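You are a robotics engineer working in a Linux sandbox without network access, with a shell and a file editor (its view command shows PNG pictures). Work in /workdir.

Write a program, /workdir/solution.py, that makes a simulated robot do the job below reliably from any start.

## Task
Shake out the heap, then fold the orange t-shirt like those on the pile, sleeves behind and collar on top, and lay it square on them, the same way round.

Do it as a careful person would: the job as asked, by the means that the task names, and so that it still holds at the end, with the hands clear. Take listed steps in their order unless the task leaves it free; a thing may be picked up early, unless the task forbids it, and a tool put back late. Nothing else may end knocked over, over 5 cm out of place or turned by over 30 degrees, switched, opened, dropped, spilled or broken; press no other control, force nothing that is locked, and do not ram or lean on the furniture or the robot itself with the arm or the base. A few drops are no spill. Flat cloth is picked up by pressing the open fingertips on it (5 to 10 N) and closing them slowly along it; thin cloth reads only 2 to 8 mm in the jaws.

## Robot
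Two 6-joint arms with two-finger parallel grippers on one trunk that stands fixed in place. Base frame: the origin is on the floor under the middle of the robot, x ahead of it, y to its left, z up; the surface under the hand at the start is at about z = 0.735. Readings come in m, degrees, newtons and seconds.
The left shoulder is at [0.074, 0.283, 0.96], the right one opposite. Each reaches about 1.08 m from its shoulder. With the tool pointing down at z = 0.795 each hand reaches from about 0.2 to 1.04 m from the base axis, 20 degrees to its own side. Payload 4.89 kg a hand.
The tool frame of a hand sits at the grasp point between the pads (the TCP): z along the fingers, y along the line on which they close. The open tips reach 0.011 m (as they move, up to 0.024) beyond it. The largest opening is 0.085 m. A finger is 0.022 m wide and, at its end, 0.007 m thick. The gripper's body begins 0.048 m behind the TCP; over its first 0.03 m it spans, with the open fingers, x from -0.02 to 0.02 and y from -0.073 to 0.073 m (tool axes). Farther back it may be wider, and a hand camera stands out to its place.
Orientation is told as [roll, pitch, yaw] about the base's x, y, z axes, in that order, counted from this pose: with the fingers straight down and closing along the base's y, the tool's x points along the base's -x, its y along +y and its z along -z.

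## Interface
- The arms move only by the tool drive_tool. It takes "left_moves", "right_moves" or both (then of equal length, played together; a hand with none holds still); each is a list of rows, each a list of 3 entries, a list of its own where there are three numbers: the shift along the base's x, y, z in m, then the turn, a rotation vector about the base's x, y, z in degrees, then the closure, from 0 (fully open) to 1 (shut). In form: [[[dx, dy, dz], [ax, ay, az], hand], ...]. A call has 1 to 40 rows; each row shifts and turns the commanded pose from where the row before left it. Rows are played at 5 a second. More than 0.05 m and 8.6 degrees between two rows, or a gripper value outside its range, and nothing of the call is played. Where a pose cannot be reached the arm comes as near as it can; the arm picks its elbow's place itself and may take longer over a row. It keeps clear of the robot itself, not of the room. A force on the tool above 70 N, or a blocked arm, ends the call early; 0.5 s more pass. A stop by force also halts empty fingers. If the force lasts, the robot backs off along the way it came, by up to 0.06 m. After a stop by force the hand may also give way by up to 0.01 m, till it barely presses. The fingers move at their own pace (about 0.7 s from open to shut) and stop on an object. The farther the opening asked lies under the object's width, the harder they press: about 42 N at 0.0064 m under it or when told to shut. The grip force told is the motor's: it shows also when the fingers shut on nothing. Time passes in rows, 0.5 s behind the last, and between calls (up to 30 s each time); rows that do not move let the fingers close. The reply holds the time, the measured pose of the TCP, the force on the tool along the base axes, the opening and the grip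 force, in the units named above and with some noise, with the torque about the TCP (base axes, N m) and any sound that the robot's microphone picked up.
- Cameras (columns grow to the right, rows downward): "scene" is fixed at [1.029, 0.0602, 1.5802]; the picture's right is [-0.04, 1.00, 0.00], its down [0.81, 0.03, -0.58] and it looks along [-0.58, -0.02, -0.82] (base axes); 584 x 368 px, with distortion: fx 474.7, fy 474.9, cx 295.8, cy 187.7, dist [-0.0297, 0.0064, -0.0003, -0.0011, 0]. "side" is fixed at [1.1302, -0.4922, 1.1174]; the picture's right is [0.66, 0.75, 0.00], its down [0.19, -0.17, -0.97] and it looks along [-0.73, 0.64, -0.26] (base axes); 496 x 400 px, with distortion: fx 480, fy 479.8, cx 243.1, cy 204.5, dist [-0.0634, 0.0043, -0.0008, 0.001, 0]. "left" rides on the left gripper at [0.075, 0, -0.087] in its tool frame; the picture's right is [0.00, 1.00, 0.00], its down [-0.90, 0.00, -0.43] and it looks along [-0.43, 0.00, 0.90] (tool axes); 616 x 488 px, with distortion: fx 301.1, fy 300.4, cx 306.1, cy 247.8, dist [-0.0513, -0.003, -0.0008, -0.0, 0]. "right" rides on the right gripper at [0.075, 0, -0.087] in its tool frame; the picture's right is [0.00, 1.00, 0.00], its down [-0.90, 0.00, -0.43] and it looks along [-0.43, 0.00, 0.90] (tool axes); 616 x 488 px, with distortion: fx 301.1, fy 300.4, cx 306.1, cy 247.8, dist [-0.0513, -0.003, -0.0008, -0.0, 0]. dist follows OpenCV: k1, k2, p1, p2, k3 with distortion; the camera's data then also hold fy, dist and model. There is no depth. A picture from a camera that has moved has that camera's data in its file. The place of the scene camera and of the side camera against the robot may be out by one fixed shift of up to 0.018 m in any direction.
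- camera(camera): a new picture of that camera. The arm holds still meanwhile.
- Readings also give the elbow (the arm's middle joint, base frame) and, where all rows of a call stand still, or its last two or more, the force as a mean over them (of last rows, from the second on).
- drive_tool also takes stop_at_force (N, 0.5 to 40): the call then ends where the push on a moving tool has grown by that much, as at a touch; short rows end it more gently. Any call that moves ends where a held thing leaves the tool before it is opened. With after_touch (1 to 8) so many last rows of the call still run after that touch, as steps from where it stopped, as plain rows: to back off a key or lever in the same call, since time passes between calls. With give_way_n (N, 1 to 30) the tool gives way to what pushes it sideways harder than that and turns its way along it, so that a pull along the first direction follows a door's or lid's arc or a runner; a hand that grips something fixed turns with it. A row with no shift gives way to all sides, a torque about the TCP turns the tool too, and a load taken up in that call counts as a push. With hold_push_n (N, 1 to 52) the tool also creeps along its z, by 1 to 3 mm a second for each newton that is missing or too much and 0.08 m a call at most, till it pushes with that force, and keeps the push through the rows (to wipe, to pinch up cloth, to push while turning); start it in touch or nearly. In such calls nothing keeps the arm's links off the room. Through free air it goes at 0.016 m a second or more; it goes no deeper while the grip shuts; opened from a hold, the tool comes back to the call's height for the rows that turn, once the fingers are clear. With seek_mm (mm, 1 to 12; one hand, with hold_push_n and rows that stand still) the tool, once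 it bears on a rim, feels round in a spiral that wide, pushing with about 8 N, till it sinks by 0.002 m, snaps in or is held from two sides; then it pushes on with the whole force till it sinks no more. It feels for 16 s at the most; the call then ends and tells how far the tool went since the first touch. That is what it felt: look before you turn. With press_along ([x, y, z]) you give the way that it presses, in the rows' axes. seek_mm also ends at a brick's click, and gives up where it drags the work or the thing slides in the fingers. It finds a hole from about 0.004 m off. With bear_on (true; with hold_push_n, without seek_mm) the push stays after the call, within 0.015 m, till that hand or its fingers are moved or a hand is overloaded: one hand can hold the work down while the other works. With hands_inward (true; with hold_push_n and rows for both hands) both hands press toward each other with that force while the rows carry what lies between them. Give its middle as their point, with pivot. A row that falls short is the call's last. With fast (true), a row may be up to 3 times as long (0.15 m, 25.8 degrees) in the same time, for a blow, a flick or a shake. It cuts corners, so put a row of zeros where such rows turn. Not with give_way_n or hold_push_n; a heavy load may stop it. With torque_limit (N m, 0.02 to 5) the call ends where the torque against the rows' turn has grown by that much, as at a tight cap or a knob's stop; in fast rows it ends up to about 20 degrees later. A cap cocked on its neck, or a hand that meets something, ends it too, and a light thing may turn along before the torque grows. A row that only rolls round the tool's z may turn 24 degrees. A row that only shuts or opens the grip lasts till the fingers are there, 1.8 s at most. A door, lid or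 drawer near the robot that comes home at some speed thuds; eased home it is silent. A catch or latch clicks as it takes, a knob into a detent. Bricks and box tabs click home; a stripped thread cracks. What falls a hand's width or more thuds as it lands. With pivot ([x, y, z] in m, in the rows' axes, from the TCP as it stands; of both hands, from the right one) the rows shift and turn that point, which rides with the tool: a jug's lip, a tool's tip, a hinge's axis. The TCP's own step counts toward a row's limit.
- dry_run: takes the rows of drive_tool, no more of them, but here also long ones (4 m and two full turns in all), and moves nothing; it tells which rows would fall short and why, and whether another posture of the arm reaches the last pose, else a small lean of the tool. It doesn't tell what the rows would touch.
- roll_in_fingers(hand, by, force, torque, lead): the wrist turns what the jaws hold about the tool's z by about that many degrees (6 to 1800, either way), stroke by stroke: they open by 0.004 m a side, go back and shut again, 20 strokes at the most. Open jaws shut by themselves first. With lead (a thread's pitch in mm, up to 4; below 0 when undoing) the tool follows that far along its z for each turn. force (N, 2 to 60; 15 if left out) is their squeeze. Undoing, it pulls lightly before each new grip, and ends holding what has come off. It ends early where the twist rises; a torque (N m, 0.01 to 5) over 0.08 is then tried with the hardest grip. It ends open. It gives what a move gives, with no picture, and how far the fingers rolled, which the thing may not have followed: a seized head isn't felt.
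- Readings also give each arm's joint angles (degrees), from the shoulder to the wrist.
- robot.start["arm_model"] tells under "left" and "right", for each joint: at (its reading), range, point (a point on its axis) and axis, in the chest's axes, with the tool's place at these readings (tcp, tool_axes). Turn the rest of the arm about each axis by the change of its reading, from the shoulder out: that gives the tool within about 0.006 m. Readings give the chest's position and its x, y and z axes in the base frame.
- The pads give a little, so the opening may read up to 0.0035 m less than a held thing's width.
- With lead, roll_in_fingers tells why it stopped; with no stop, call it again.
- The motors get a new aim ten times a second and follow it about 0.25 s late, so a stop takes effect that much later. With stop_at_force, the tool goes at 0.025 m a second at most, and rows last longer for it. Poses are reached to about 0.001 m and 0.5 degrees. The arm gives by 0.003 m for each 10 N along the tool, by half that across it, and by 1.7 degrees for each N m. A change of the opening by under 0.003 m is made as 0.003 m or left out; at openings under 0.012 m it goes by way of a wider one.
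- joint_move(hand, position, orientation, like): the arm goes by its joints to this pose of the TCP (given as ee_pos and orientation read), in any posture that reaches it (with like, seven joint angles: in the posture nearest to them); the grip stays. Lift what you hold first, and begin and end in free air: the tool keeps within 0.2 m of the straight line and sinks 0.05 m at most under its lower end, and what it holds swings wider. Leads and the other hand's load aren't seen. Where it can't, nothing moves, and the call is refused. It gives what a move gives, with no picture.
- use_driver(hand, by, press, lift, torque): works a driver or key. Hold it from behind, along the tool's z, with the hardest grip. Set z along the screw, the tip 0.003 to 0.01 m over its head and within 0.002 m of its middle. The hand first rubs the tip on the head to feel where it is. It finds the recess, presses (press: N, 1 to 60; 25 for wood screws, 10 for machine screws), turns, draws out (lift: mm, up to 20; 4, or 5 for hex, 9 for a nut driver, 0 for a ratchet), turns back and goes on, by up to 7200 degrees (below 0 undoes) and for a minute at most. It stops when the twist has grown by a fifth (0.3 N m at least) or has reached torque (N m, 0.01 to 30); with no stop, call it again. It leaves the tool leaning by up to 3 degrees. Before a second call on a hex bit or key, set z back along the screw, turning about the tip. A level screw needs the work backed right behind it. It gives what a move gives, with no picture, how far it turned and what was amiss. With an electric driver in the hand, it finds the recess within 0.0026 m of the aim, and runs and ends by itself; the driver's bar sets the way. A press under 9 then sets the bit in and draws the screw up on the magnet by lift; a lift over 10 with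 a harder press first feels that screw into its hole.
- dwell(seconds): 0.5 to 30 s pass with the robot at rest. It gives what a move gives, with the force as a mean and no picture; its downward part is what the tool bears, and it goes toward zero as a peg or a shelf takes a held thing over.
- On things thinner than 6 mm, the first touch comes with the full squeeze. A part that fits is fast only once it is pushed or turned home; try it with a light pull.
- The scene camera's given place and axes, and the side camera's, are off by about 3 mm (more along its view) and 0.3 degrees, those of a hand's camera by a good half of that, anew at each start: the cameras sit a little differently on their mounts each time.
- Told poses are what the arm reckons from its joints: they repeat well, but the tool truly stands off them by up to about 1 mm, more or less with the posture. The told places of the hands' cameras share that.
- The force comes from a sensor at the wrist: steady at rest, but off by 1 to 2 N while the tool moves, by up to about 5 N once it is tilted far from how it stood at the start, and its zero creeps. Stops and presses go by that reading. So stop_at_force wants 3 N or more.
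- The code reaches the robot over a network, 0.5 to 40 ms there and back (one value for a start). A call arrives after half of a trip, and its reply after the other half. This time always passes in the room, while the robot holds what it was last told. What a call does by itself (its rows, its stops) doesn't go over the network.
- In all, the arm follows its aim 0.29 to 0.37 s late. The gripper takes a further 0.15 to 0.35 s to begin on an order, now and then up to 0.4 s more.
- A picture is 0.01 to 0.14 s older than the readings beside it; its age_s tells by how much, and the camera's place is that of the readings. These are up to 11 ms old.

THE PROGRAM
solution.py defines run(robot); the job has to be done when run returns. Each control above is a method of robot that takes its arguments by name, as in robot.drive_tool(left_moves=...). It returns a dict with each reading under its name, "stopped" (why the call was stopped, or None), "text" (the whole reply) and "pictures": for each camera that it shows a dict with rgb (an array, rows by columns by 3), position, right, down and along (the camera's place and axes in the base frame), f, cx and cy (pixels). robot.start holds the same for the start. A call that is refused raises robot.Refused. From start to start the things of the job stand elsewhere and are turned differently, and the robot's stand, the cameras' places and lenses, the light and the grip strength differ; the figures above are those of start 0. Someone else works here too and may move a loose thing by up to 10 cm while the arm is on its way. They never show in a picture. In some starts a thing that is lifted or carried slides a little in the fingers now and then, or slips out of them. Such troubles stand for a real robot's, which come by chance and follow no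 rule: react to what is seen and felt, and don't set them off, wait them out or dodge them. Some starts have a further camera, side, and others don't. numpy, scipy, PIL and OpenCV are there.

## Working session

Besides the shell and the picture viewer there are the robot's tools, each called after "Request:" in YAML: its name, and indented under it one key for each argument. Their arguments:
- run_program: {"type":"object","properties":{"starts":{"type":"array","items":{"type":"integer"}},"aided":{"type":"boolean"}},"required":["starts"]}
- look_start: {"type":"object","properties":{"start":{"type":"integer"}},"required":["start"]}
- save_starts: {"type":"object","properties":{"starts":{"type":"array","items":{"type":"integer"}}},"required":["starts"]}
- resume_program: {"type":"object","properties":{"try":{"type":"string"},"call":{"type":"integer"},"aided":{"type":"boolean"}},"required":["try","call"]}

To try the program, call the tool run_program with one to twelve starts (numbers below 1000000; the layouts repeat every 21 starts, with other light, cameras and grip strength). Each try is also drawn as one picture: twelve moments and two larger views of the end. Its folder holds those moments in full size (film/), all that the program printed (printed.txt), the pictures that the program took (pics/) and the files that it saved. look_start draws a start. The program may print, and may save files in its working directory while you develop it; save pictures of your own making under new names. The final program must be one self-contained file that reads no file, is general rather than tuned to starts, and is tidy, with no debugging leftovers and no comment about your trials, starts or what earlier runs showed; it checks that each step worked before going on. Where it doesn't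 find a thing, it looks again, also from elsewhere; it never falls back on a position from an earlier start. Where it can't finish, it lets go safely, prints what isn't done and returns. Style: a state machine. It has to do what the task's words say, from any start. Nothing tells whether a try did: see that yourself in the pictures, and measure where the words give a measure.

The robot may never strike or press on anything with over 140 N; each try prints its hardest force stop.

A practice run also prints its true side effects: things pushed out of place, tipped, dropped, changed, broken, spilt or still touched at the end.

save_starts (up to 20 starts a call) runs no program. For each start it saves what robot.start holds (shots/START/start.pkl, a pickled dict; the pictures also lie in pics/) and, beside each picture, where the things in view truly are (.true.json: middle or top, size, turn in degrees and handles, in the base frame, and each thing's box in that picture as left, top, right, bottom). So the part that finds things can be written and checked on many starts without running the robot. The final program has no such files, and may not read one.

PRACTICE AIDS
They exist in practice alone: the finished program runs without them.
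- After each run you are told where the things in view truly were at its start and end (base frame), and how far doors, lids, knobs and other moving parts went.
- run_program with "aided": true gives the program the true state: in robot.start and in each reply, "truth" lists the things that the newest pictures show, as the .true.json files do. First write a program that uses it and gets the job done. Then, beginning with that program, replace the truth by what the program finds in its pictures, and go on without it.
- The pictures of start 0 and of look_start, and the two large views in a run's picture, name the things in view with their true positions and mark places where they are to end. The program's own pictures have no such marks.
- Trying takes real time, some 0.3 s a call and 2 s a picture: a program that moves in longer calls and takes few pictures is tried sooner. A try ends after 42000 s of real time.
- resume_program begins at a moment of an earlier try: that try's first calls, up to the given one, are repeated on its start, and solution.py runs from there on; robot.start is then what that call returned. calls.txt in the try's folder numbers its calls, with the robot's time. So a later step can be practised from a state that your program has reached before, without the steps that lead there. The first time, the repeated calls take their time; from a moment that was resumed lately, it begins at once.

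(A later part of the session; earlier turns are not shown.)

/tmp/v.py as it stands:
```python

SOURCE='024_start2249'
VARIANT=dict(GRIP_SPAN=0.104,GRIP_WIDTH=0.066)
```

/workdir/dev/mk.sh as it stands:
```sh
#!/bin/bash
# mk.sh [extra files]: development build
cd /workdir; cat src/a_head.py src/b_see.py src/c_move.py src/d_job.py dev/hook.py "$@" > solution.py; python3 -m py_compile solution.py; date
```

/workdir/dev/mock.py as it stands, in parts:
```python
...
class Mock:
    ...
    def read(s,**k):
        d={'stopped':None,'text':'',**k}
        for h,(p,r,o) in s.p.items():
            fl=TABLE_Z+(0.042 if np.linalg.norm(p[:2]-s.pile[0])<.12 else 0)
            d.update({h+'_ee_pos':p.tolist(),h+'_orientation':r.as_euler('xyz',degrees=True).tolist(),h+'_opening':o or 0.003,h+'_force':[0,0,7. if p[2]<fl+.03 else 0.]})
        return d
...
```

View /workdir/dev/o.png

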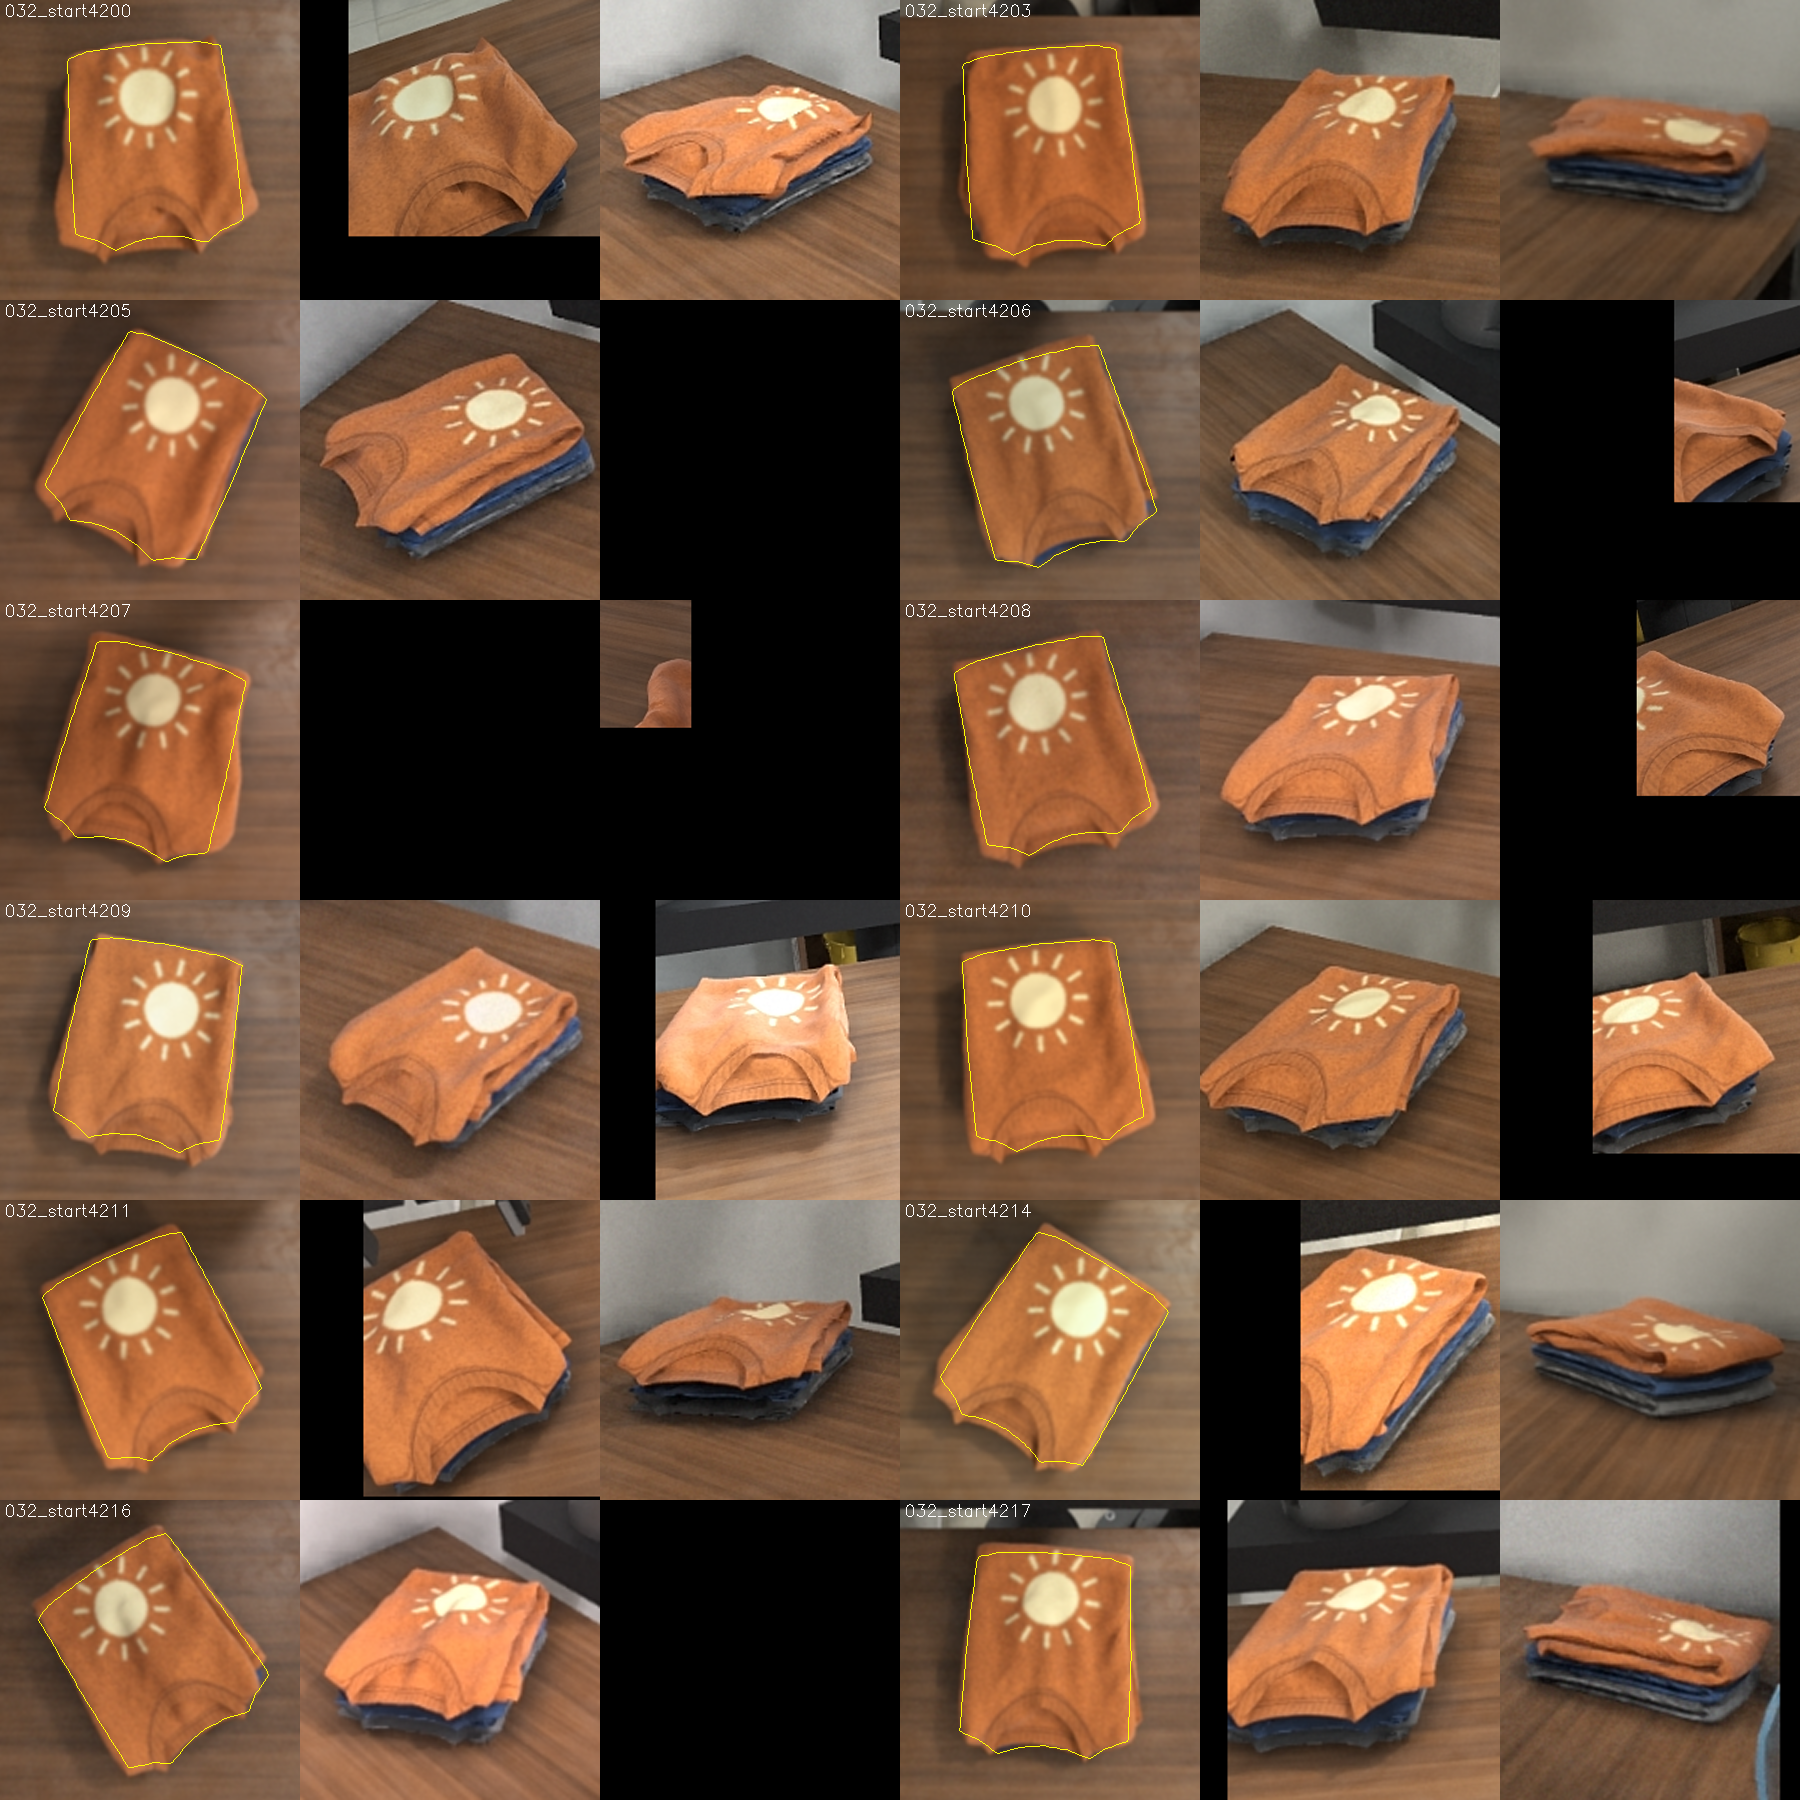

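```bash
cd /workdir && ls runs/032_start4200 runs/032_start4200/film; cat runs/032_start4200/printed.txt; cat runs/032_start4200/log.txt | cut -c1-220
```

```text
runs/032_start4200:
calls.txt
film
film.png
log.txt
pics
printed.txt
solution.py

runs/032_start4200/film:
00_0s.png
01_12s.png
02_23s.png
03_36s.png
04_51s.png
05_62s.png
06_75s.png
07_87s.png
08_100s.png
09_111s.png
10_129s.png
11_136s.png
The folded shirt is not neat enough: sticking out.
TAKE_BACK has been tried too often.
Not done: the shirt does not lie neatly folded on the pile.
== SURVEY
 #2 t=2.3 r4 l[0.622 0.15  1.234][ 0 12  0] Fz-0.3 o85.3 g0 r[ 0.532 -0.35   1.234][ 0 12  0] Fz0.1 o85.3 g0 
edges 0.286 0.482 -0.7075 lane 0.34 0.013 pile [ 0.526 -0.363] 4.9312
== INSPECT
 #7 t=5.8 r5 l[ 0.728 -0.048  1.065][0 3 0] Fz-0.5 o85.3 g0 r[ 0.52  -0.379  1.079][0 0 0] Fz0.0 o85.3 g0 
LOCATE_PILE area 0.0297 error 0.0115 [ 0.372 -0.104] -169.1424 print None [-0.463 -0.221 -0.095  0.094]
FOLD_LEFT area 0.0297 error 0.0154 [ 0.431 -0.21 ] -150.7004 print None [-0.453 -0.204 -0.096  0.077]
FOLD_RIGHT area 0.0297 error 0.0147 [ 0.535 -0.338] -108.1436 print None [-0.452 -0.227 -0.025  0.168]
== SHAKE_OUT
option (0, 0) 0
 #10 t=10.3 r7 l[0.808 0.021 0.826][  0   0 -59] Fz-0.8 o42.0 g0 r[ 0.605 -0.084  0.826][  0   0 -86] Fz0.5 o42.4 g0 
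 #13 t=11.8 r27 l[0.809 0.021 0.762][  0   0 -59] Fz8.0 o42.4 g2 r[ 0.605 -0.084  0.76 ][  0   0 -86] Fz7.3 o42.8 g1 
OFF [array([0.   , 0.001, 0.005]), array([ 0.   , -0.   ,  0.003])]
 #14 t=13.5 r58 l[0.808 0.02  0.764][  0   0 -59] Fz9.8 o2.0 g40 r[ 0.606 -0.084  0.762][  0   0 -86] Fz8.0 o2.4 g39 
OFF [array([-0.   , -0.   ,  0.005]), array([0.001, 0.   , 0.003])]
 #15 t=17.2 r97 l[0.509 0.139 1.279][0 0 4] Fz-0.9 o2.0 g40 r[ 0.51  -0.113  1.278][  0   0 -24] Fz-1.1 o2.0 g40 
 #16 t=23.5 r114 l[0.509 0.27  1.278][0 0 4] Fz-1.1 o2.0 g40 r[ 0.51  -0.243  1.279][  0   0 -24] Fz-0.7 o2.4 g40 stopped in row 8 (left hand): the force on the tool changed by as much as was asked; the commanded pose no
span 0.4979
 #17 t=25.4 r40 l[0.509 0.262 1.28 ][0 0 4] Fz-0.7 o2.0 g40 r[ 0.508 -0.237  1.28 ][  0   0 -23] Fz-0.4 o2.4 g40 
 #18 t=29.6 r81 l[0.71  0.258 0.8  ][0 0 4] Fz-0.6 o2.0 g40 r[ 0.71  -0.232  0.798][  0   0 -23] Fz-0.2 o2.4 g40 
 #19 t=31.7 r33 l[0.71  0.257 0.849][0 0 4] Fz-1.6 o23.9 g0 r[ 0.709 -0.232  0.848][  0   0 -23] Fz-0.3 o24.4 g0 
== INSPECT
 #21 t=35.7 r6 l[0.597 0.015 1.245][0 3 0] Fz-1.1 o84.8 g0 r[ 0.52  -0.38   1.078][0 0 0] Fz-0.4 o85.3 g0 
LOCATE_PILE area 0.1075 error 0.0236 [0.884 0.005] 0.2451 print [ 0.716 -0.001] [-0.435 -0.121 -0.255  0.237]
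FOLD_LEFT area 0.1075 error 0.0165 [ 0.884 -0.007] -1.2818 print [ 0.716 -0.001] [-0.437 -0.124 -0.248  0.245]
FOLD_RIGHT area 0.1075 error 0.0093 [ 0.885 -0.003] -0.316 print [ 0.716 -0.001] [-0.437 -0.123 -0.249  0.243]
== SPREAD
option 0 0
 #24 t=40.4 r6 l[0.461 0.153 0.829][  0   0 -90] Fz-0.6 o29.5 g0 r[ 0.461 -0.152  0.827][ 0  0 90] Fz0.0 o30.0 g0 
 #27 t=42.0 r12 l[0.461 0.153 0.76 ][  0   0 -90] Fz4.9 o30.0 g0 r[ 0.461 -0.153  0.76 ][ 0  0 90] Fz5.9 o30.0 g1 
 #28 t=43.6 r33 l[0.462 0.153 0.761][  0   0 -90] Fz3.8 o1.5 g40 r[ 0.462 -0.152  0.761][-1  0 90] Fz7.0 o1.5 g40 
 #29 t=50.9 r114 l[0.36  0.165 0.779][  0   0 -90] Fz-0.7 o1.5 g40 r[ 0.359 -0.139  0.779][ 0  0 90] Fz0.4 o1.5 g40 
 #30 t=53.0 r19 l[0.359 0.165 0.829][  0   0 -90] Fz-0.8 o39.6 g0 r[ 0.36  -0.139  0.829][ 0  0 90] Fz-0.4 o39.6 g0 
== INSPECT
 #32 t=56.3 r6 l[0.585 0.013 1.242][0 6 0] Fz-0.6 o85.3 g0 r[ 0.519 -0.38   1.079][0 0 0] Fz0.1 o85.3 g0 
LOCATE_PILE area 0.1455 error 0.0205 [0.782 0.003] 0.0903 print [0.614 0.013] [-0.439  0.003 -0.237  0.229]
FOLD_LEFT area 0.1455 error 0.0118 [0.781 0.005] -0.803 print [0.614 0.013] [-0.439  0.004 -0.241  0.224]
FOLD_RIGHT area 0.1455 error 0.0021 [0.782 0.006] -0.6009 print [0.614 0.013] [-0.439  0.004 -0.242  0.224]
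== FOLD_RIGHT
option (35, 'right') 0
 #35 t=60.5 r6 l[ 0.359 -0.067  0.828][ 0  0 -1] Fz-1.1 o34.9 g0 r[ 0.759 -0.063  0.828][0 0 0] Fz-0.2 o35.1 g0 
 #38 t=62.0 r15 l[ 0.36  -0.068  0.76 ][ 0  0 -1] Fz6.5 o34.9 g0 r[ 0.76  -0.062  0.76 ][0 0 0] Fz4.8 o35.1 g0 
 #39 t=62.9 r17 l[ 0.36  -0.068  0.76 ][ 0  0 -1] Fz5.6 o34.9 g0 r[ 0.76  -0.062  0.76 ][0 0 0] Fz6.7 o35.1 g1 
 #40 t=65.1 r56 l[ 0.359 -0.068  0.762][ 0  0 -1] Fz4.2 o2.4 g16 r[ 0.76  -0.062  0.762][0 0 0] Fz6.4 o3.6 g9 
 #41 t=69.3 r97 l[ 0.358 -0.117  0.77 ][35  0 -1] Fz-1.4 o2.4 g15 r[ 0.759 -0.112  0.771][35  0  0] Fz-0.4 o3.6 g7 
 #42 t=71.2 r23 l[ 0.359 -0.139  0.819][35  0 -1] Fz-1.5 o24.4 g0 r[ 0.759 -0.134  0.821][35  0  0] Fz0.1 o23.7 g0 
== INSPECT
 #44 t=74.3 r4 l[0.592 0.008 1.242][0 6 0] Fz-1.1 o85.3 g0 r[ 0.518 -0.38   1.079][0 0 0] Fz0.4 o85.3 g0 
LOCATE_PILE area 0.1046 error 0.0293 [ 0.782 -0.036] -10.8027 print [ 0.617 -0.032] [-0.451  0.012 -0.152  0.213]
FOLD_LEFT area 0.1046 error 0.0032 [ 0.785 -0.026] -0.0007 print [ 0.617 -0.032] [-0.44  -0.002 -0.085  0.229]
== FOLD_LEFT
option (35, 'left') 0
 #47 t=77.9 r5 l[0.75  0.047 0.828][0 0 0] Fz-1.3 o35.6 g0 r[0.364 0.048 0.828][0 0 0] Fz0.7 o35.1 g0 
 #50 t=79.5 r15 l[0.75  0.046 0.76 ][0 0 0] Fz3.8 o35.6 g0 r[0.365 0.049 0.76 ][0 0 0] Fz8.3 o35.6 g0 
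 #51 t=81.5 r47 l[0.75  0.046 0.762][0 0 0] Fz3.9 o4.3 g9 r[0.366 0.049 0.762][0 0 0] Fz7.1 o2.8 g39 
 #52 t=84.9 r91 l[0.75  0.068 0.771][-35   0   0] Fz0.8 o4.1 g9 r[0.365 0.071 0.768][-35   0   0] Fz0.7 o2.8 g38 
 #53 t=87.0 r37 l[0.749 0.091 0.821][-35   0   0] Fz-0.5 o23.9 g0 r[0.365 0.092 0.819][-35   0   0] Fz0.5 o23.9 g0 
== INSPECT
 #55 t=90.5 r7 l[ 0.561 -0.025  1.244][0 3 0] Fz-0.6 o84.8 g0 r[ 0.519 -0.381  1.079][0 0 0] Fz-0.1 o85.3 g0 
LOCATE_PILE area 0.0681 error 0.0044 [ 0.785 -0.018] -0.8237 print [ 0.62  -0.018] [-0.439  0.001 -0.085  0.087]
== LOCATE_PILE
 #58 t=93.8 r6 l[0.519 0.38  1.079][0 0 0] Fz-0.1 o84.8 g0 r[ 0.605 -0.363  1.054][ 0 12  0] Fz0.3 o85.3 g0 
pile [ 0.527 -0.363] 5.0138 0.0011
== STACK
option (np.float64(0.0), (12, 12)) 0
 #61 t=97.2 r6 l[0.563 0.05  0.824][  0 -12 -91] Fz-0.7 o60.1 g0 r[ 0.562 -0.088  0.824][  0 -12  89] Fz0.1 o60.3 g0 
 #64 t=98.7 r24 l[0.564 0.035 0.758][  0 -12 -91] Fz3.4 o60.3 g1 r[ 0.562 -0.074  0.758][  0 -12  89] Fz4.9 o60.3 g0 
 #65 t=99.6 r22 l[0.564 0.035 0.758][  0 -12 -91] Fz5.9 o60.3 g2 r[ 0.563 -0.074  0.758][  0 -12  89] Fz6.8 o60.8 g1 
 #66 t=105.9 r230 l[0.564 0.035 0.763][  1 -12 -91] Fz7.3 o3.6 g40 r[ 0.563 -0.074  0.763][  0 -12  90] Fz7.2 o4.3 g12 
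 #67 t=107.9 r69 l[0.563 0.041 1.048][  0 -10 -91] Fz-0.7 o3.6 g40 r[ 0.562 -0.079  1.049][  0 -10  90] Fz-0.9 o4.3 g11 
 #68 t=111.4 r112 l[ 0.626 -0.295  1.035][ 10 -10 -87] Fz-0.4 o3.6 g40 r[ 0.636 -0.414  1.036][-10 -10  97] Fz-0.7 o4.3 g11 
follow [(array([-0.001, -0.   ]), np.float64(-0.2), np.float64(0.0012)), (array([ 0.001, -0.   ]), np.float64(-0.4), np.float64(0.0014))]
 #71 t=114.8 r121 l[ 0.443 -0.311  0.83 ][  0 -10 -85] Fz-0.1 o3.6 g40 r[ 0.453 -0.43   0.831][  0 -10  95] Fz0.5 o4.3 g11 
 #72 t=117.1 r75 l[ 0.438 -0.311  0.89 ][  0 -10 -85] Fz-0.4 o34.9 g0 r[ 0.448 -0.43   0.891][  0 -10  95] Fz-0.2 o35.1 g0 
== PAT
 #74 t=121.2 r8 l[0.518 0.379 1.079][0 0 0] Fz-1.2 o85.3 g0 r[ 0.427 -0.372  0.909][0 0 5] Fz-0.1 o85.3 g0 
 #75 t=129.2 r188 r[ 0.465 -0.369  0.861][0 0 5] Fz-0.4 o30.4 g0 
== INSPECT
 #77 t=132.6 r8 l[0.519 0.38  1.079][0 0 0] Fz-0.1 o85.3 g0 r[ 0.618 -0.364  1.234][ 0 12  0] Fz0.1 o85.3 g0 
== CHECK
 #80 t=134.2 r3 l[0.519 0.38  1.079][0 0 0] Fz-0.6 o85.3 g0 r[ 0.612 -0.364  1.135][ 0 12  0] Fz0.4 o85.3 g0 
at [ 0.527 -0.363] 5.0138
packet [-0.111  0.116 -0.109  0.105] [0.228 0.214] fill 0.827 misfit 0.0253 out 0.0163 [ 0.474 -0.368] None
faults [1.012 1.084 0.887 0.095]
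== TAKE_BACK
 #83 t=135.9 r2 l[0.519 0.38  1.079][0 0 0] Fz-0.1 o85.3 g0 r[ 0.518 -0.381  1.079][0 0 0] Fz0.0 o85.3 g0 
```

```bash
cd /workdir && ls dev; cat dev/rs.sh dev/x3.py; cat dev/mock.py | head -80
```

```text
base.py
crop.py
e1.py
e2.py
e3.py
e4.py
e5.py
e6.py
e7.py
e8.py
e9.py
fin.py
geo.py
hang.py
hook.py
last.sh
lg.sh
mk.sh
mock.py
mont.py
o.png
o1.png
o2.png
ov.py
piles.py
pk.py
prof.py
rs.sh
s1.py
seq.py
sheet.py
sheet_left.png
sheet_right.png
sheet_scene.png
sheet_side.png
src_v1
src_v2
src_v3
st.py
sum.py
t1.py
t10.py
t11.py
t2.py
t20.py
t21.py
t22.pkl
t22.py
t23.py
t24.py
t25.py
t26.py
t27.py
t3.py
t30.py
t31.py
t4.py
t40.py
t41.py
t42.py
t43.pkl
t43.py
t44.py
t45.py
t5.py
t6.py
t7.py
t8.py
t9.py
tab.py
v1.py
v2.py
x0.py
x1.py
x2.py
x3.py
x4.py
xr.py
xs.py
#!/bin/bash
# rs.sh SOURCE 'dict(...)' [extra]: build a resume experiment
cd /workdir; printf "\nSOURCE='$1'\nVARIANT=$2\n" > /tmp/v.py; dev/mk.sh dev/x3.py /tmp/v.py $3
SNAP=False
import os,re
def setup(job):
    global GRIP_SPAN,GRIP_WIDTH
    globals().update(VARIANT)
    log=open(f'/workdir/runs/{SOURCE}/log.txt').read()
    x,y,a=map(float,re.findall(r'^pile \[\s*(\S+)\s+(\S+?)\s*\] (\S+)',log,re.M)[0]); e=re.findall(r'^edges \S+ \S+ (\S+) lane (\S+) (\S+)',log,re.M)[0]
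    job.arms.wall_y,job.hem_x,job.lane_y=map(float,e); job.shakes=1
    job.pile=f=Fit.__new__(Fit); f.origin=np.array([x,y]); f.u=direction(a); f.v=left_of(f.u)
    job.shirt=job.arms.view('left',0.739).shirt(); job.where=job.shirt.centre
    job.fit=fit_whole(job.shirt,STRIP,job.shirt.print_spot()); assert job.fit.error<0.007
    job.first=State.STACK; note('variant',VARIANT)
    job.take_back=job.recover=job.fetch_pile=lambda: State.END
import sys,json,glob,os,traceback
src=''.join(open(f'src/{n}.py').read() for n in ('a_head','b_see','c_move','d_job'))
V='-v' in sys.argv
def note(*a):
    if V: print('   ',*[round(float(x),4) if isinstance(x,(float,np.floating)) else x for x in a])
exec(compile(src,'solution.py','exec')); np.set_printoptions(precision=3,suppress=True)
exec(open('dev/piles.py').read())
EDGES={0:(.28,-.71),1:(.23,-.71),2:(.19,-.714),3:(.29,-.66),4:(.24,-.756),5:(.19,-.714),6:(.19,-.706),7:(.385,-.958),8:(.29,-.61),9:(.285,-.66)}
def poly(shape,o,u): return o+shape[:,:2]@np.vstack([u,left_of(u)])
class Mock:
    class Refused(Exception): pass
    def __init__(s,k):
        _,x,y,a=PILES[k]; s.pile=[np.array([x,y]),direction(a)]; s.near,s.wall=EDGES.get(k,(max(.19,x-.24),y-.27))
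        T=[]
        for f in glob.glob(f'shots/{k}/pics/*.true.json'):
            t=json.load(open(f)); T+= t if isinstance(t,list) else t['things']
        o=[x for x in T if 'orange' in x['name']][0]; a,b=[np.array(c[:2]) for c in o['own_corners'][2:]]
        s.heap(a,b)
        s.p={'left':[np.array([.69,.35,1.03]),Rotation.identity(),OPEN],'right':[np.array([.55,-.28,1.08]),Rotation.identity(),OPEN]}
        s.start=s.read(); s.t=0; s.z=TABLE_Z; s.calls=0
    def heap(s,a,b):
        m=(a+b)/2; v=left_of(unit(b-a)); s.shirt=np.array([a,m+.085*v+.3*(a-m),m+.085*v+.3*(b-m),b,m-.085*v+.3*(b-m),m-.085*v+.3*(a-m)]); s.sun=None
    def read(s,**k):
        d={'stopped':None,'text':'',**k}
        for h,(p,r,o) in s.p.items():
            fl=TABLE_Z+(0.042 if np.linalg.norm(p[:2]-s.pile[0])<.12 else 0)
            d.update({h+'_ee_pos':p.tolist(),h+'_orientation':r.as_euler('xyz',degrees=True).tolist(),h+'_opening':o or 0.003,h+'_force':[0,0,7. if p[2]<fl+.03 else 0.]})
        return d
    def dry_run(s,**k):
        for m in k.values():
            assert len(m)<=40
            if sum(np.linalg.norm(r[0]) for r in m)>4 or sum(np.linalg.norm(r[1]) for r in m)>720: raise s.Refused('dry too long')
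        return {'text':'ok'}
    def drive_tool(s,fast=False,stop_at_force=None,**k):
        n={len(m) for m in k.values()}; assert len(n)==1 and 1<=max(n)<=40; s.t+=max(n)*.2+.5; s.calls+=1
        for i in range(max(n)):
            for h,m in k.items():
                d,a,c=m[i]; f=3 if fast else 1; assert np.linalg.norm(d)<=.05*f and np.linalg.norm(a)<=8.6*f and 0<=c<=1; json.dumps(m)
                p=s.p[h[:-6]]; p[0]=p[0]+d; p[1]=Rotation.from_rotvec(a,degrees=True)*p[1]; p[2]=(1-c)*OPEN
                assert p[0][2]>TABLE_Z+.015
            if stop_at_force and s.p['left'][0][1]-s.p['right'][0][1]>.49: return s.read(stopped='force')
        return s.read()
    def camera(s,camera):
        p,r,_=s.p[camera]; R=r.as_matrix()@np.diag([-1,1,-1]); c=dict(position=p+R@[.075,0,-.087],right=R@[0,1,0],down=R@unit([-.9,0,-.43]),along=R@unit([-.43,0,.9]),f=301.,cx=306.,cy=247.)
        im=np.full((488,616,3),150,np.uint8)
        def fill(P,z,col):
            P=np.vstack([np.linspace(a,b,12) for a,b in zip(P,np.roll(P,-1,0))]) if len(P)<20 else P
            d=np.c_[P,np.full(len(P),z)]-c['position']; w=np.maximum(d@c['along'],.01)
            cv2.fillPoly(im,[np.round(16*np.c_[d@c['right']/w*301+306,d@c['down']/w*301+247]).astype(np.int32)],col,cv2.LINE_AA,4)
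        fill(np.array([[s.near,s.wall],[s.near+.8,s.wall],[s.near+.8,s.wall+1.2],[s.near,s.wall+1.2]]),TABLE_Z,(135,100,75))
        fill(poly(PILE,*s.pile),PILE_TOP,(70,100,160))
        if s.shirt is not None: fill(s.shirt,s.z+.004,(205,120,62))
        if s.sun is not None: fill(s.sun+.031*direction(np.arange(0,360,15)).T,s.z+.004,(230,220,170))
        return s.read(pictures={camera:{**c,'rgb':im}})
def test(k):
    m=Mock(k); job=Job(m); seq=[]
    def wrap(name,after):
        f=getattr(job,name)
        def g(*a):
            seq.append(name); r=f(*a); after(r,*a); return r
        setattr(job,name,g)
    def lie(shape,dy=0):
        o=np.array([job.hem_x+.44,job.lane_y+dy]); m.shirt=poly(shape,o,X); m.sun=o-.165*X
    def shaken(r):
        if r is State.INSPECT: x=max(job.hem_x,.38)+.05; m.shirt=np.array([(x,-.16),(x+.2,-.16),(x+.26,-.23),(x+.26,.23),(x+.2,.16),(x,.16)])+[0,job.lane_y]
    def pulled(r): t=job.arms.tip('right')[:2]; a=job.corners_to_shake_by()[1]; m.heap(a,t)
    def stacked(r):
        if r is State.FETCH_PILE: return
        m.z=PILE_Z+.014; m.shirt=poly(PILE*1.03,*m.pile); m.sun=m.pile[0]-.05*m.pile[1]
    def slid(r,goal,u):
        m.pile=[goal,u]
        if m.z>PILE_Z: stacked(None)
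    wrap('shake_out',shaken); wrap('pull_nearer',pulled); wrap('spread',lambda r:lie(FLAT)); wrap('fold_right',lambda r:lie(HALF_FOLDED,-.04)); wrap('fold_left',lambda r:lie(STRIP,-.02)); wrap('stack',stacked); wrap('slide_pile',slid)
    job.run(); print(k,round(m.t),m.calls,' '.join(seq))
for k in [int(a) for a in sys.argv[1:] if a!='-v'] or range(20):
    try: test(k)
    except Exception: print(k,traceback.format_exc()[-700:])
```

```bash
cd /workdir && grep -l -E "moved|no cloth" runs/*/printed.txt runs/*/log.txt 2>/dev/null | head -30; echo; tail -8 runs/031_start2249/log.txt | cut -c1-400; echo; python3 - <<'E'
import json,glob
for f in sorted(glob.glob('/workdir/shots/0/pics/*.true.json'))[:1]:
    print(open(f).read()[:2500])
E
```

```text
runs/017_start12/printed.txt
runs/017_start2/printed.txt
runs/017_start5/printed.txt
runs/024_start2698/printed.txt
runs/024_start3134/printed.txt
runs/017_start12/log.txt
runs/017_start2/log.txt
runs/017_start5/log.txt
runs/024_start2698/log.txt
runs/024_start3134/log.txt

   truth {'top_z': 0.833, 'own_corners': [[0.44, -0.382, 0.778], [0.452, -0.466, 0.778], [0.468, -0.407, 0.778], [0.463, -0.417, 0.791]], 'lies_open': 0.24, 'neck': [0.48, -0.393, 0.737]}
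== CHECK
 #39 t=166.5 r2 l[0.521 0.379 1.083][0 0 0] Fz0.4 o84.8 g0 r[ 0.446 -0.412  1.136][ 0 12  0] Fz-0.2 o84.8 g0 
   truth {'top_z': 0.833, 'own_corners': [[0.44, -0.382, 0.778], [0.452, -0.466, 0.778], [0.468, -0.407, 0.778], [0.463, -0.417, 0.791]], 'lies_open': 0.24, 'neck': [0.48, -0.393, 0.737]}
at [ 0.36  -0.413] 9.2373
packet [-0.052  0.132 -0.096  0.095] [0.185 0.191] fill 0.8352 misfit 0.0621 out 0.0175 [ 0.388 -0.402] None
faults [2.483 1.168 0.845 0.634]
== TAKE_BACK

{"time_s": 0.0, "things": [{"name": "orange t-shirt", "centre": [0.716, -0.04, 0.767], "corners": [[0.82, 0.024, 0.738], [0.774, 0.057, 0.739], [0.595, -0.079, 0.743], [0.665, -0.135, 0.737]], "top_z": 0.846, "own_corners": [[0.717, 0.039, 0.736], [0.72, -0.033, 0.736], [0.614, -0.082, 0.736], [0.797, 0.009, 0.736]], "lies_open": 0.21, "neck": [0.687, -0.122, 0.74], "box": [-29, 101, 96, 259]}, {"name": "folded blue t-shirt", "centre": [0.527, -0.364, 0.766], "size": [0.189, 0.229, 0.021], "yaw": -86.0, "tilt": 0, "foot_top_z": [0.756, 0.777]}, {"name": "folded grey t-shirt", "centre": [0.532, -0.366, 0.745], "size": [0.189, 0.229, 0.021], "yaw": -87.0, "tilt": 0, "foot_top_z": [0.733, 0.757]}]}
```

View /workdir/runs/032_start4216/film.png

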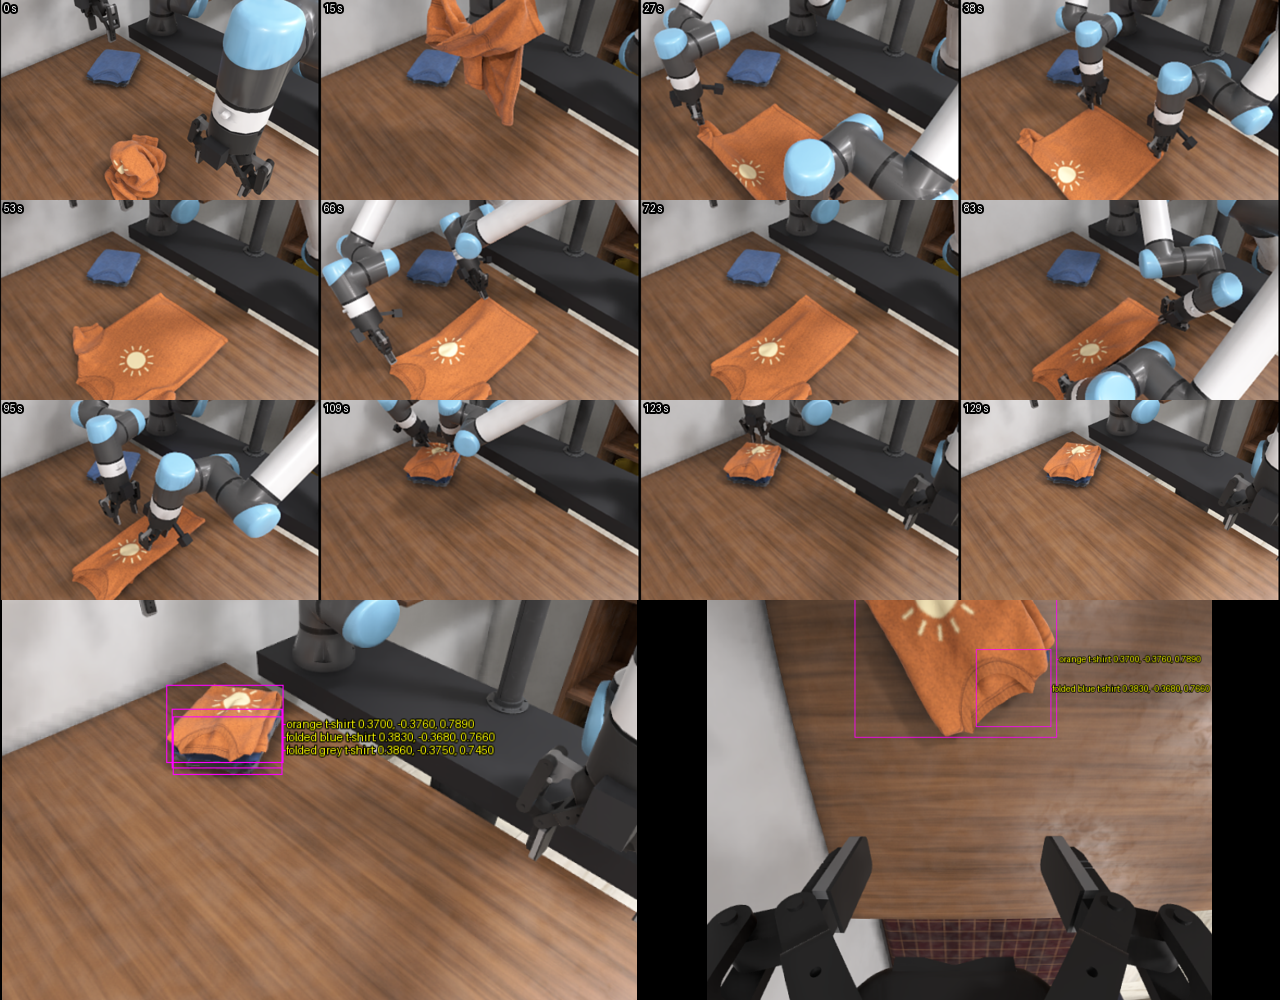

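```bash
cd /workdir && for r in runs/032*; do echo -n "$r "; grep -A3 "== STACK" $r/log.txt | grep option | tail -1 | tr '\n' ' '; grep "^packet" $r/log.txt | cut -c1-50; done; for r in 024_start2698 024_start3134; do echo $r; cat runs/$r/printed.txt | head; grep -B6 -A3 '^!!' runs/$r/log.txt | cut -c1-200 | head -40; done
```

```text
runs/032_start4200 option (np.float64(0.0), (12, 12)) 0 packet [-0.111  0.116 -0.109  0.105] [0.228 0.214]
runs/032_start4203 option (np.float64(0.0), (12, 12)) 0 packet [-0.114  0.12  -0.098  0.096] [0.234 0.194]
runs/032_start4205 option (np.float64(0.0), (12, 12)) 0 packet [-0.109  0.115 -0.099  0.091] [0.224 0.191]
runs/032_start4206 option (np.float64(-32.0), (12, 12)) 0 packet [-0.119  0.102 -0.095  0.095] [0.221 0.19 ]
runs/032_start4207 option (np.float64(0.0), (12, 12)) 0 packet [-0.114  0.11  -0.093  0.11 ] [0.224 0.204]
runs/032_start4208 option (np.float64(0.0), (12, 12)) 0 packet [-0.111  0.119 -0.099  0.098] [0.23  0.197]
runs/032_start4209 option (np.float64(0.0), (12, 12)) 0 packet [-0.11   0.121 -0.097  0.098] [0.23  0.195]
runs/032_start4210 option (np.float64(0.0), (28, 8)) 0 packet [-0.11   0.121 -0.099  0.101] [0.232 0.2  ]
runs/032_start4211 option (np.float64(-15.228338321594537), (20, 12)) 0 packet [-0.114  0.114 -0.098  0.099] [0.229 0.197]
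runs/032_start4214 option (np.float64(0.0), (12, 12)) 0 packet [-0.114  0.116 -0.1    0.091] [0.23  0.191]
runs/032_start4216 option (np.float64(-28.629957271618462), (12, 12)) 0 packet [-0.119  0.108 -0.097  0.097] [0.227 0.194]
runs/032_start4217 option (np.float64(-32.0), (12, 12)) 0 packet [-0.118  0.106 -0.091  0.103] [0.225 0.194]
024_start2698
SPREAD: the shirt has been moved
SPREAD: the shirt has been moved
SPREAD: the shirt has been moved
SPREAD has been tried too often.
Not done: the shirt does not lie neatly folded on the pile.
FOLD_RIGHT area 0.0706 error 0.0193 [ 0.91  -0.212] -52.6743 print None [-0.442 -0.063 -0.164  0.136]
== SPREAD
option False 0
 #146 t=187.7 r6 l[0.526 0.039 0.829][  0   0 -51] Fz0.3 o30.4 g0 r[ 0.714 -0.201  0.829][  0   0 129] Fz0.4 o30.0 g0 
   truth {'top_z': 0.784, 'own_corners': [[0.517, 0.048, 0.737], [0.755, 0.198, 0.738], [0.591, -0.005, 0.736], [0.731, -0.172, 0.763]], 'lies_open': 0.47, 'neck': [0.763, -0.188, 0.736]}
   truth {'top_z': 0.784, 'own_corners': [[0.517, 0.048, 0.737], [0.755, 0.198, 0.738], [0.591, -0.005, 0.736], [0.731, -0.172, 0.763]], 'lies_open': 0.47, 'neck': [0.763, -0.188, 0.736]}
!! the shirt has been moved
== RECOVER
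== INSPECT
 #150 t=192.2 r6 l[ 0.621 -0.01   1.253][ 0 -3  0] Fz-0.4 o85.2 g0 r[ 0.519 -0.381  1.079][0 0 0] Fz-0.9 o85.2 g0 
--
FOLD_RIGHT area 0.0703 error 0.0197 [ 0.91  -0.212] -52.6497 print None [-0.442 -0.064 -0.164  0.136]
== SPREAD
option False 0
 #153 t=197.1 r6 l[0.526 0.038 0.831][  0   0 -51] Fz0.2 o30.0 g0 r[ 0.717 -0.205  0.829][  0   0 129] Fz-0.7 o29.6 g0 
   truth {'top_z': 0.784, 'own_corners': [[0.517, 0.048, 0.737], [0.755, 0.198, 0.738], [0.591, -0.005, 0.736], [0.731, -0.172, 0.763]], 'lies_open': 0.47, 'neck': [0.763, -0.188, 0.736]}
   truth {'top_z': 0.784, 'own_corners': [[0.517, 0.048, 0.737], [0.755, 0.198, 0.738], [0.591, -0.005, 0.736], [0.731, -0.172, 0.763]], 'lies_open': 0.47, 'neck': [0.763, -0.188, 0.736]}
!! the shirt has been moved
== RECOVER
== INSPECT
 #157 t=201.7 r6 l[ 0.62  -0.009  1.254][ 0 -3  0] Fz-0.4 o85.2 g0 r[ 0.52  -0.381  1.078][0 0 0] Fz-0.3 o84.8 g0 
--
FOLD_RIGHT area 0.0704 error 0.0197 [ 0.91  -0.213] -52.819 print None [-0.442 -0.064 -0.164  0.136]
== SPREAD
option False 0
 #160 t=206.5 r6 l[0.526 0.039 0.831][  0   0 -52] Fz0.2 o30.0 g0 r[ 0.712 -0.2    0.828][  0   0 129] Fz0.1 o29.6 g0 
   truth {'top_z': 0.784, 'own_corners': [[0.517, 0.048, 0.737], [0.755, 0.198, 0.738], [0.591, -0.005, 0.736], [0.731, -0.172, 0.763]], 'lies_open': 0.47, 'neck': [0.763, -0.188, 0.736]}
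   truth {'top_z': 0.784, 'own_corners': [[0.517, 0.048, 0.737], [0.755, 0.198, 0.738], [0.591, -0.005, 0.736], [0.731, -0.172, 0.763]], 'lies_open': 0.47, 'neck': [0.763, -0.188, 0.736]}
!! the shirt has been moved
== RECOVER
== INSPECT
 #164 t=211.0 r7 l[ 0.62  -0.01   1.255][ 1 -3  0] Fz-0.5 o85.2 g0 r[ 0.52  -0.381  1.078][0 0 0] Fz-1.1 o85.2 g0 
024_start3134
STACK: the arms cannot make the move
RECOVER: a move ended early (stopped in row 8 (left hand): the force on the tool passed its limit at 75 N (the readings are from after the stop) (hand on the other arm); the commanded pose is now the measured one)
SHAKE_OUT: the left hand holds no cloth
SHAKE_OUT: the left hand holds no cloth
SHAKE_OUT: the left hand holds no cloth
SHAKE_OUT: the left hand holds no cloth
SHAKE_OUT: the left hand holds no cloth
SHAKE_OUT: the left hand holds no cloth
SHAKE_OUT: the left hand holds no cloth
SHAKE_OUT: the left hand holds no cloth
 #79 t=99.0 r167 l[0.556 0.027 0.764][  0 -12 -89] Fz12.2 o8.1 g17 r[ 0.555 -0.084  0.764][  0 -12  92] Fz7.2 o6.8 g18 
 #80 t=101.8 r158 l[0.555 0.032 1.046][  0 -10 -89] Fz0.1 o7.1 g15 r[ 0.554 -0.089  1.049][  0 -10  91] Fz-0.1 o6.8 g18 
 #83 t=107.2 r231 l[ 0.57  -0.455  1.027][  40   -8 -123] Fz0.6 o7.1 g14 r[ 0.526 -0.569  1.035][-10  -9  66] Fz-0.1 o6.5 g18 
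   truth {'top_z': 1.034, 'own_corners': [[0.58, -0.485, 0.814], [0.533, -0.543, 0.824], [0.561, -0.523, 0.895], [0.57, -0.52, 0.882]], 'lies_open': 0.1, 'neck': [0.594, -0.529, 0.824]}
   truth {'top_z': 1.034, 'own_corners': [[0.579, -0.484, 0.814], [0.531, -0.542, 0.824], [0.56, -0.522, 0.895], [0.57, -0.519, 0.882]], 'lies_open': 0.1, 'neck': [0.593, -0.528, 0.824]}
follow [(array([ 0.053, -0.022]), np.float64(0.1), np.float64(0.0045)), (array([ 0.003, -0.002]), np.float64(-0.1), np.float64(0.0054))]
!! the arms cannot make the move
== RECOVER
 #88 t=109.1 r65 r[ 0.526 -0.569  1.035][-10 -10  66] Fz0.1 o39.7 g0 
 #89 t=111.2 r75 r[ 0.519 -0.466  1.069][  2 -10  26] Fz-0.6 o84.9 g0 stopped in row 8 (left hand): the force on the tool passed its limit at 75 N (the readings are from after the stop) (hand on the o
!! a move ended early (stopped in row 8 (left hand): the force on the tool passed its limit at 75 N (the readings are from after the stop) (hand on the other arm); the commanded pose is now the measur
== RECOVER
== INSPECT
 #91 t=116.1 r99 l[ 0.597 -0.009  1.275][ 3 -1 -2] Fz0.3 o85.3 g0 r[ 0.52  -0.378  1.079][-1  2  0] Fz-0.2 o84.9 g0 
--
 #126 t=155.9 r25 l[0.688 0.017 0.79 ][  3  -7 -82] Fz0.4 o42.5 g0 r[ 0.406 -0.111  0.761][ -1   1 -68] Fz8.2 o43.1 g2 
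 #127 t=156.7 r21 l[0.688 0.017 0.788][  3  -7 -82] Fz0.3 o42.5 g0 r[ 0.406 -0.111  0.761][ -1   1 -68] Fz8.3 o43.1 g1 
 #128 t=157.6 r24 l[0.688 0.017 0.786][  3  -7 -82] Fz0.6 o42.5 g0 r[ 0.406 -0.111  0.761][ -1   1 -68] Fz8.3 o43.1 g1 
 #129 t=158.4 r29 l[0.687 0.017 0.784][  3  -7 -82] Fz0.6 o42.5 g0 r[ 0.406 -0.111  0.761][ -1   1 -68] Fz8.6 o43.1 g2 
 #130 t=159.2 r28 l[0.687 0.017 0.782][  3  -7 -82] Fz0.7 o42.5 g0 r[ 0.406 -0.111  0.761][ -1   1 -68] Fz6.6 o42.8 g1 
 #131 t=160.8 r45 l[0.687 0.017 0.784][  3  -7 -82] Fz0.3 o0.0 g18 r[ 0.405 -0.111  0.763][ -1   2 -68] Fz6.1 o2.8 g22 
!! the left hand holds no cloth
== RECOVER
 #134 t=161.8 r31 l[0.687 0.018 0.807][  3  -7 -82] Fz0.3 o0.0 g18 r[ 0.404 -0.111  0.772][ -1   2 -68] Fz-0.5 o2.8 g23 
 #137 t=163.9 r57 l[0.687 0.017 0.857][  3  -7 -82] Fz0.1 o23.9 g0 r[ 0.404 -0.111  0.822][ -1   2 -68] Fz-0.4 o23.6 g0 
--
 #146 t=173.1 r30 l[0.682 0.008 0.791][  3  -7 -89] Fz0.4 o42.5 g0 r[ 0.399 -0.129  0.762][ -1   2 -52] Fz10.0 o42.8 g2 
 #147 t=173.9 r27 l[0.682 0.008 0.788][  3  -7 -89] Fz0.5 o42.5 g0 r[ 0.399 -0.129  0.762][ -1   2 -52] Fz7.2 o42.5 g1 
 #148 t=174.8 r33 l[0.682 0.008 0.786][  3  -7 -89] Fz1.0 o42.5 g0 r[ 0.4   -0.129  0.762][ -1   2 -52] Fz7.2 o42.5 g1 
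 #149 t=175.6 r27 l[0.682 0.008 0.784][  3  -7 -89] Fz0.9 o42.5 g0 r[ 0.4   -0.129  0.762][ -1   2 -52] Fz7.2 o42.5 g1 
 #150 t=176.4 r32 l[0.682 0.007 0.783][  3  -7 -89] Fz0.8 o42.5 g0 r[ 0.399 -0.129  0.762][ -1   2 -52] Fz7.2 o42.5 g1 
 #151 t=178.1 r52 l[0.681 0.008 0.784][  3  -7 -89] Fz0.8 o0.0 g18 r[ 0.4   -0.129  0.764][ -1   1 -52] Fz7.2 o3.1 g23 
!! the left hand holds no cloth
== RECOVER
 #154 t=179.0 r21 l[0.682 0.007 0.807][  3  -7 -89] Fz0.3 o0.0 g19 r[ 0.399 -0.129  0.772][ -1   1 -52] Fz0.1 o3.1 g23 
 #157 t=180.9 r41 l[0.682 0.007 0.857][  3  -7 -89] Fz0.5 o23.9 g0 r[ 0.398 -0.13   0.823][ -1   1 -52] Fz-0.6 o23.9 g0 
--
 #166 t=189.9 r13 l[0.663 0.    0.791][  3  -7 -76] Fz0.6 o42.5 g0 r[ 0.387 -0.122  0.762][ -1   1 -70] Fz8.5 o42.5 g2 
 #167 t=190.8 r13 l[0.663 0.001 0.789][  3  -7 -76] Fz0.6 o42.5 g0 r[ 0.387 -0.122  0.762][ -1   1 -70] Fz8.3 o42.5 g1 
 #168 t=191.6 r14 l[0.663 0.    0.787][  3  -7 -76] Fz0.5 o42.5 g0 r[ 0.386 -0.122  0.762][ -1   1 -70] Fz6.4 o42.5 g1 
```

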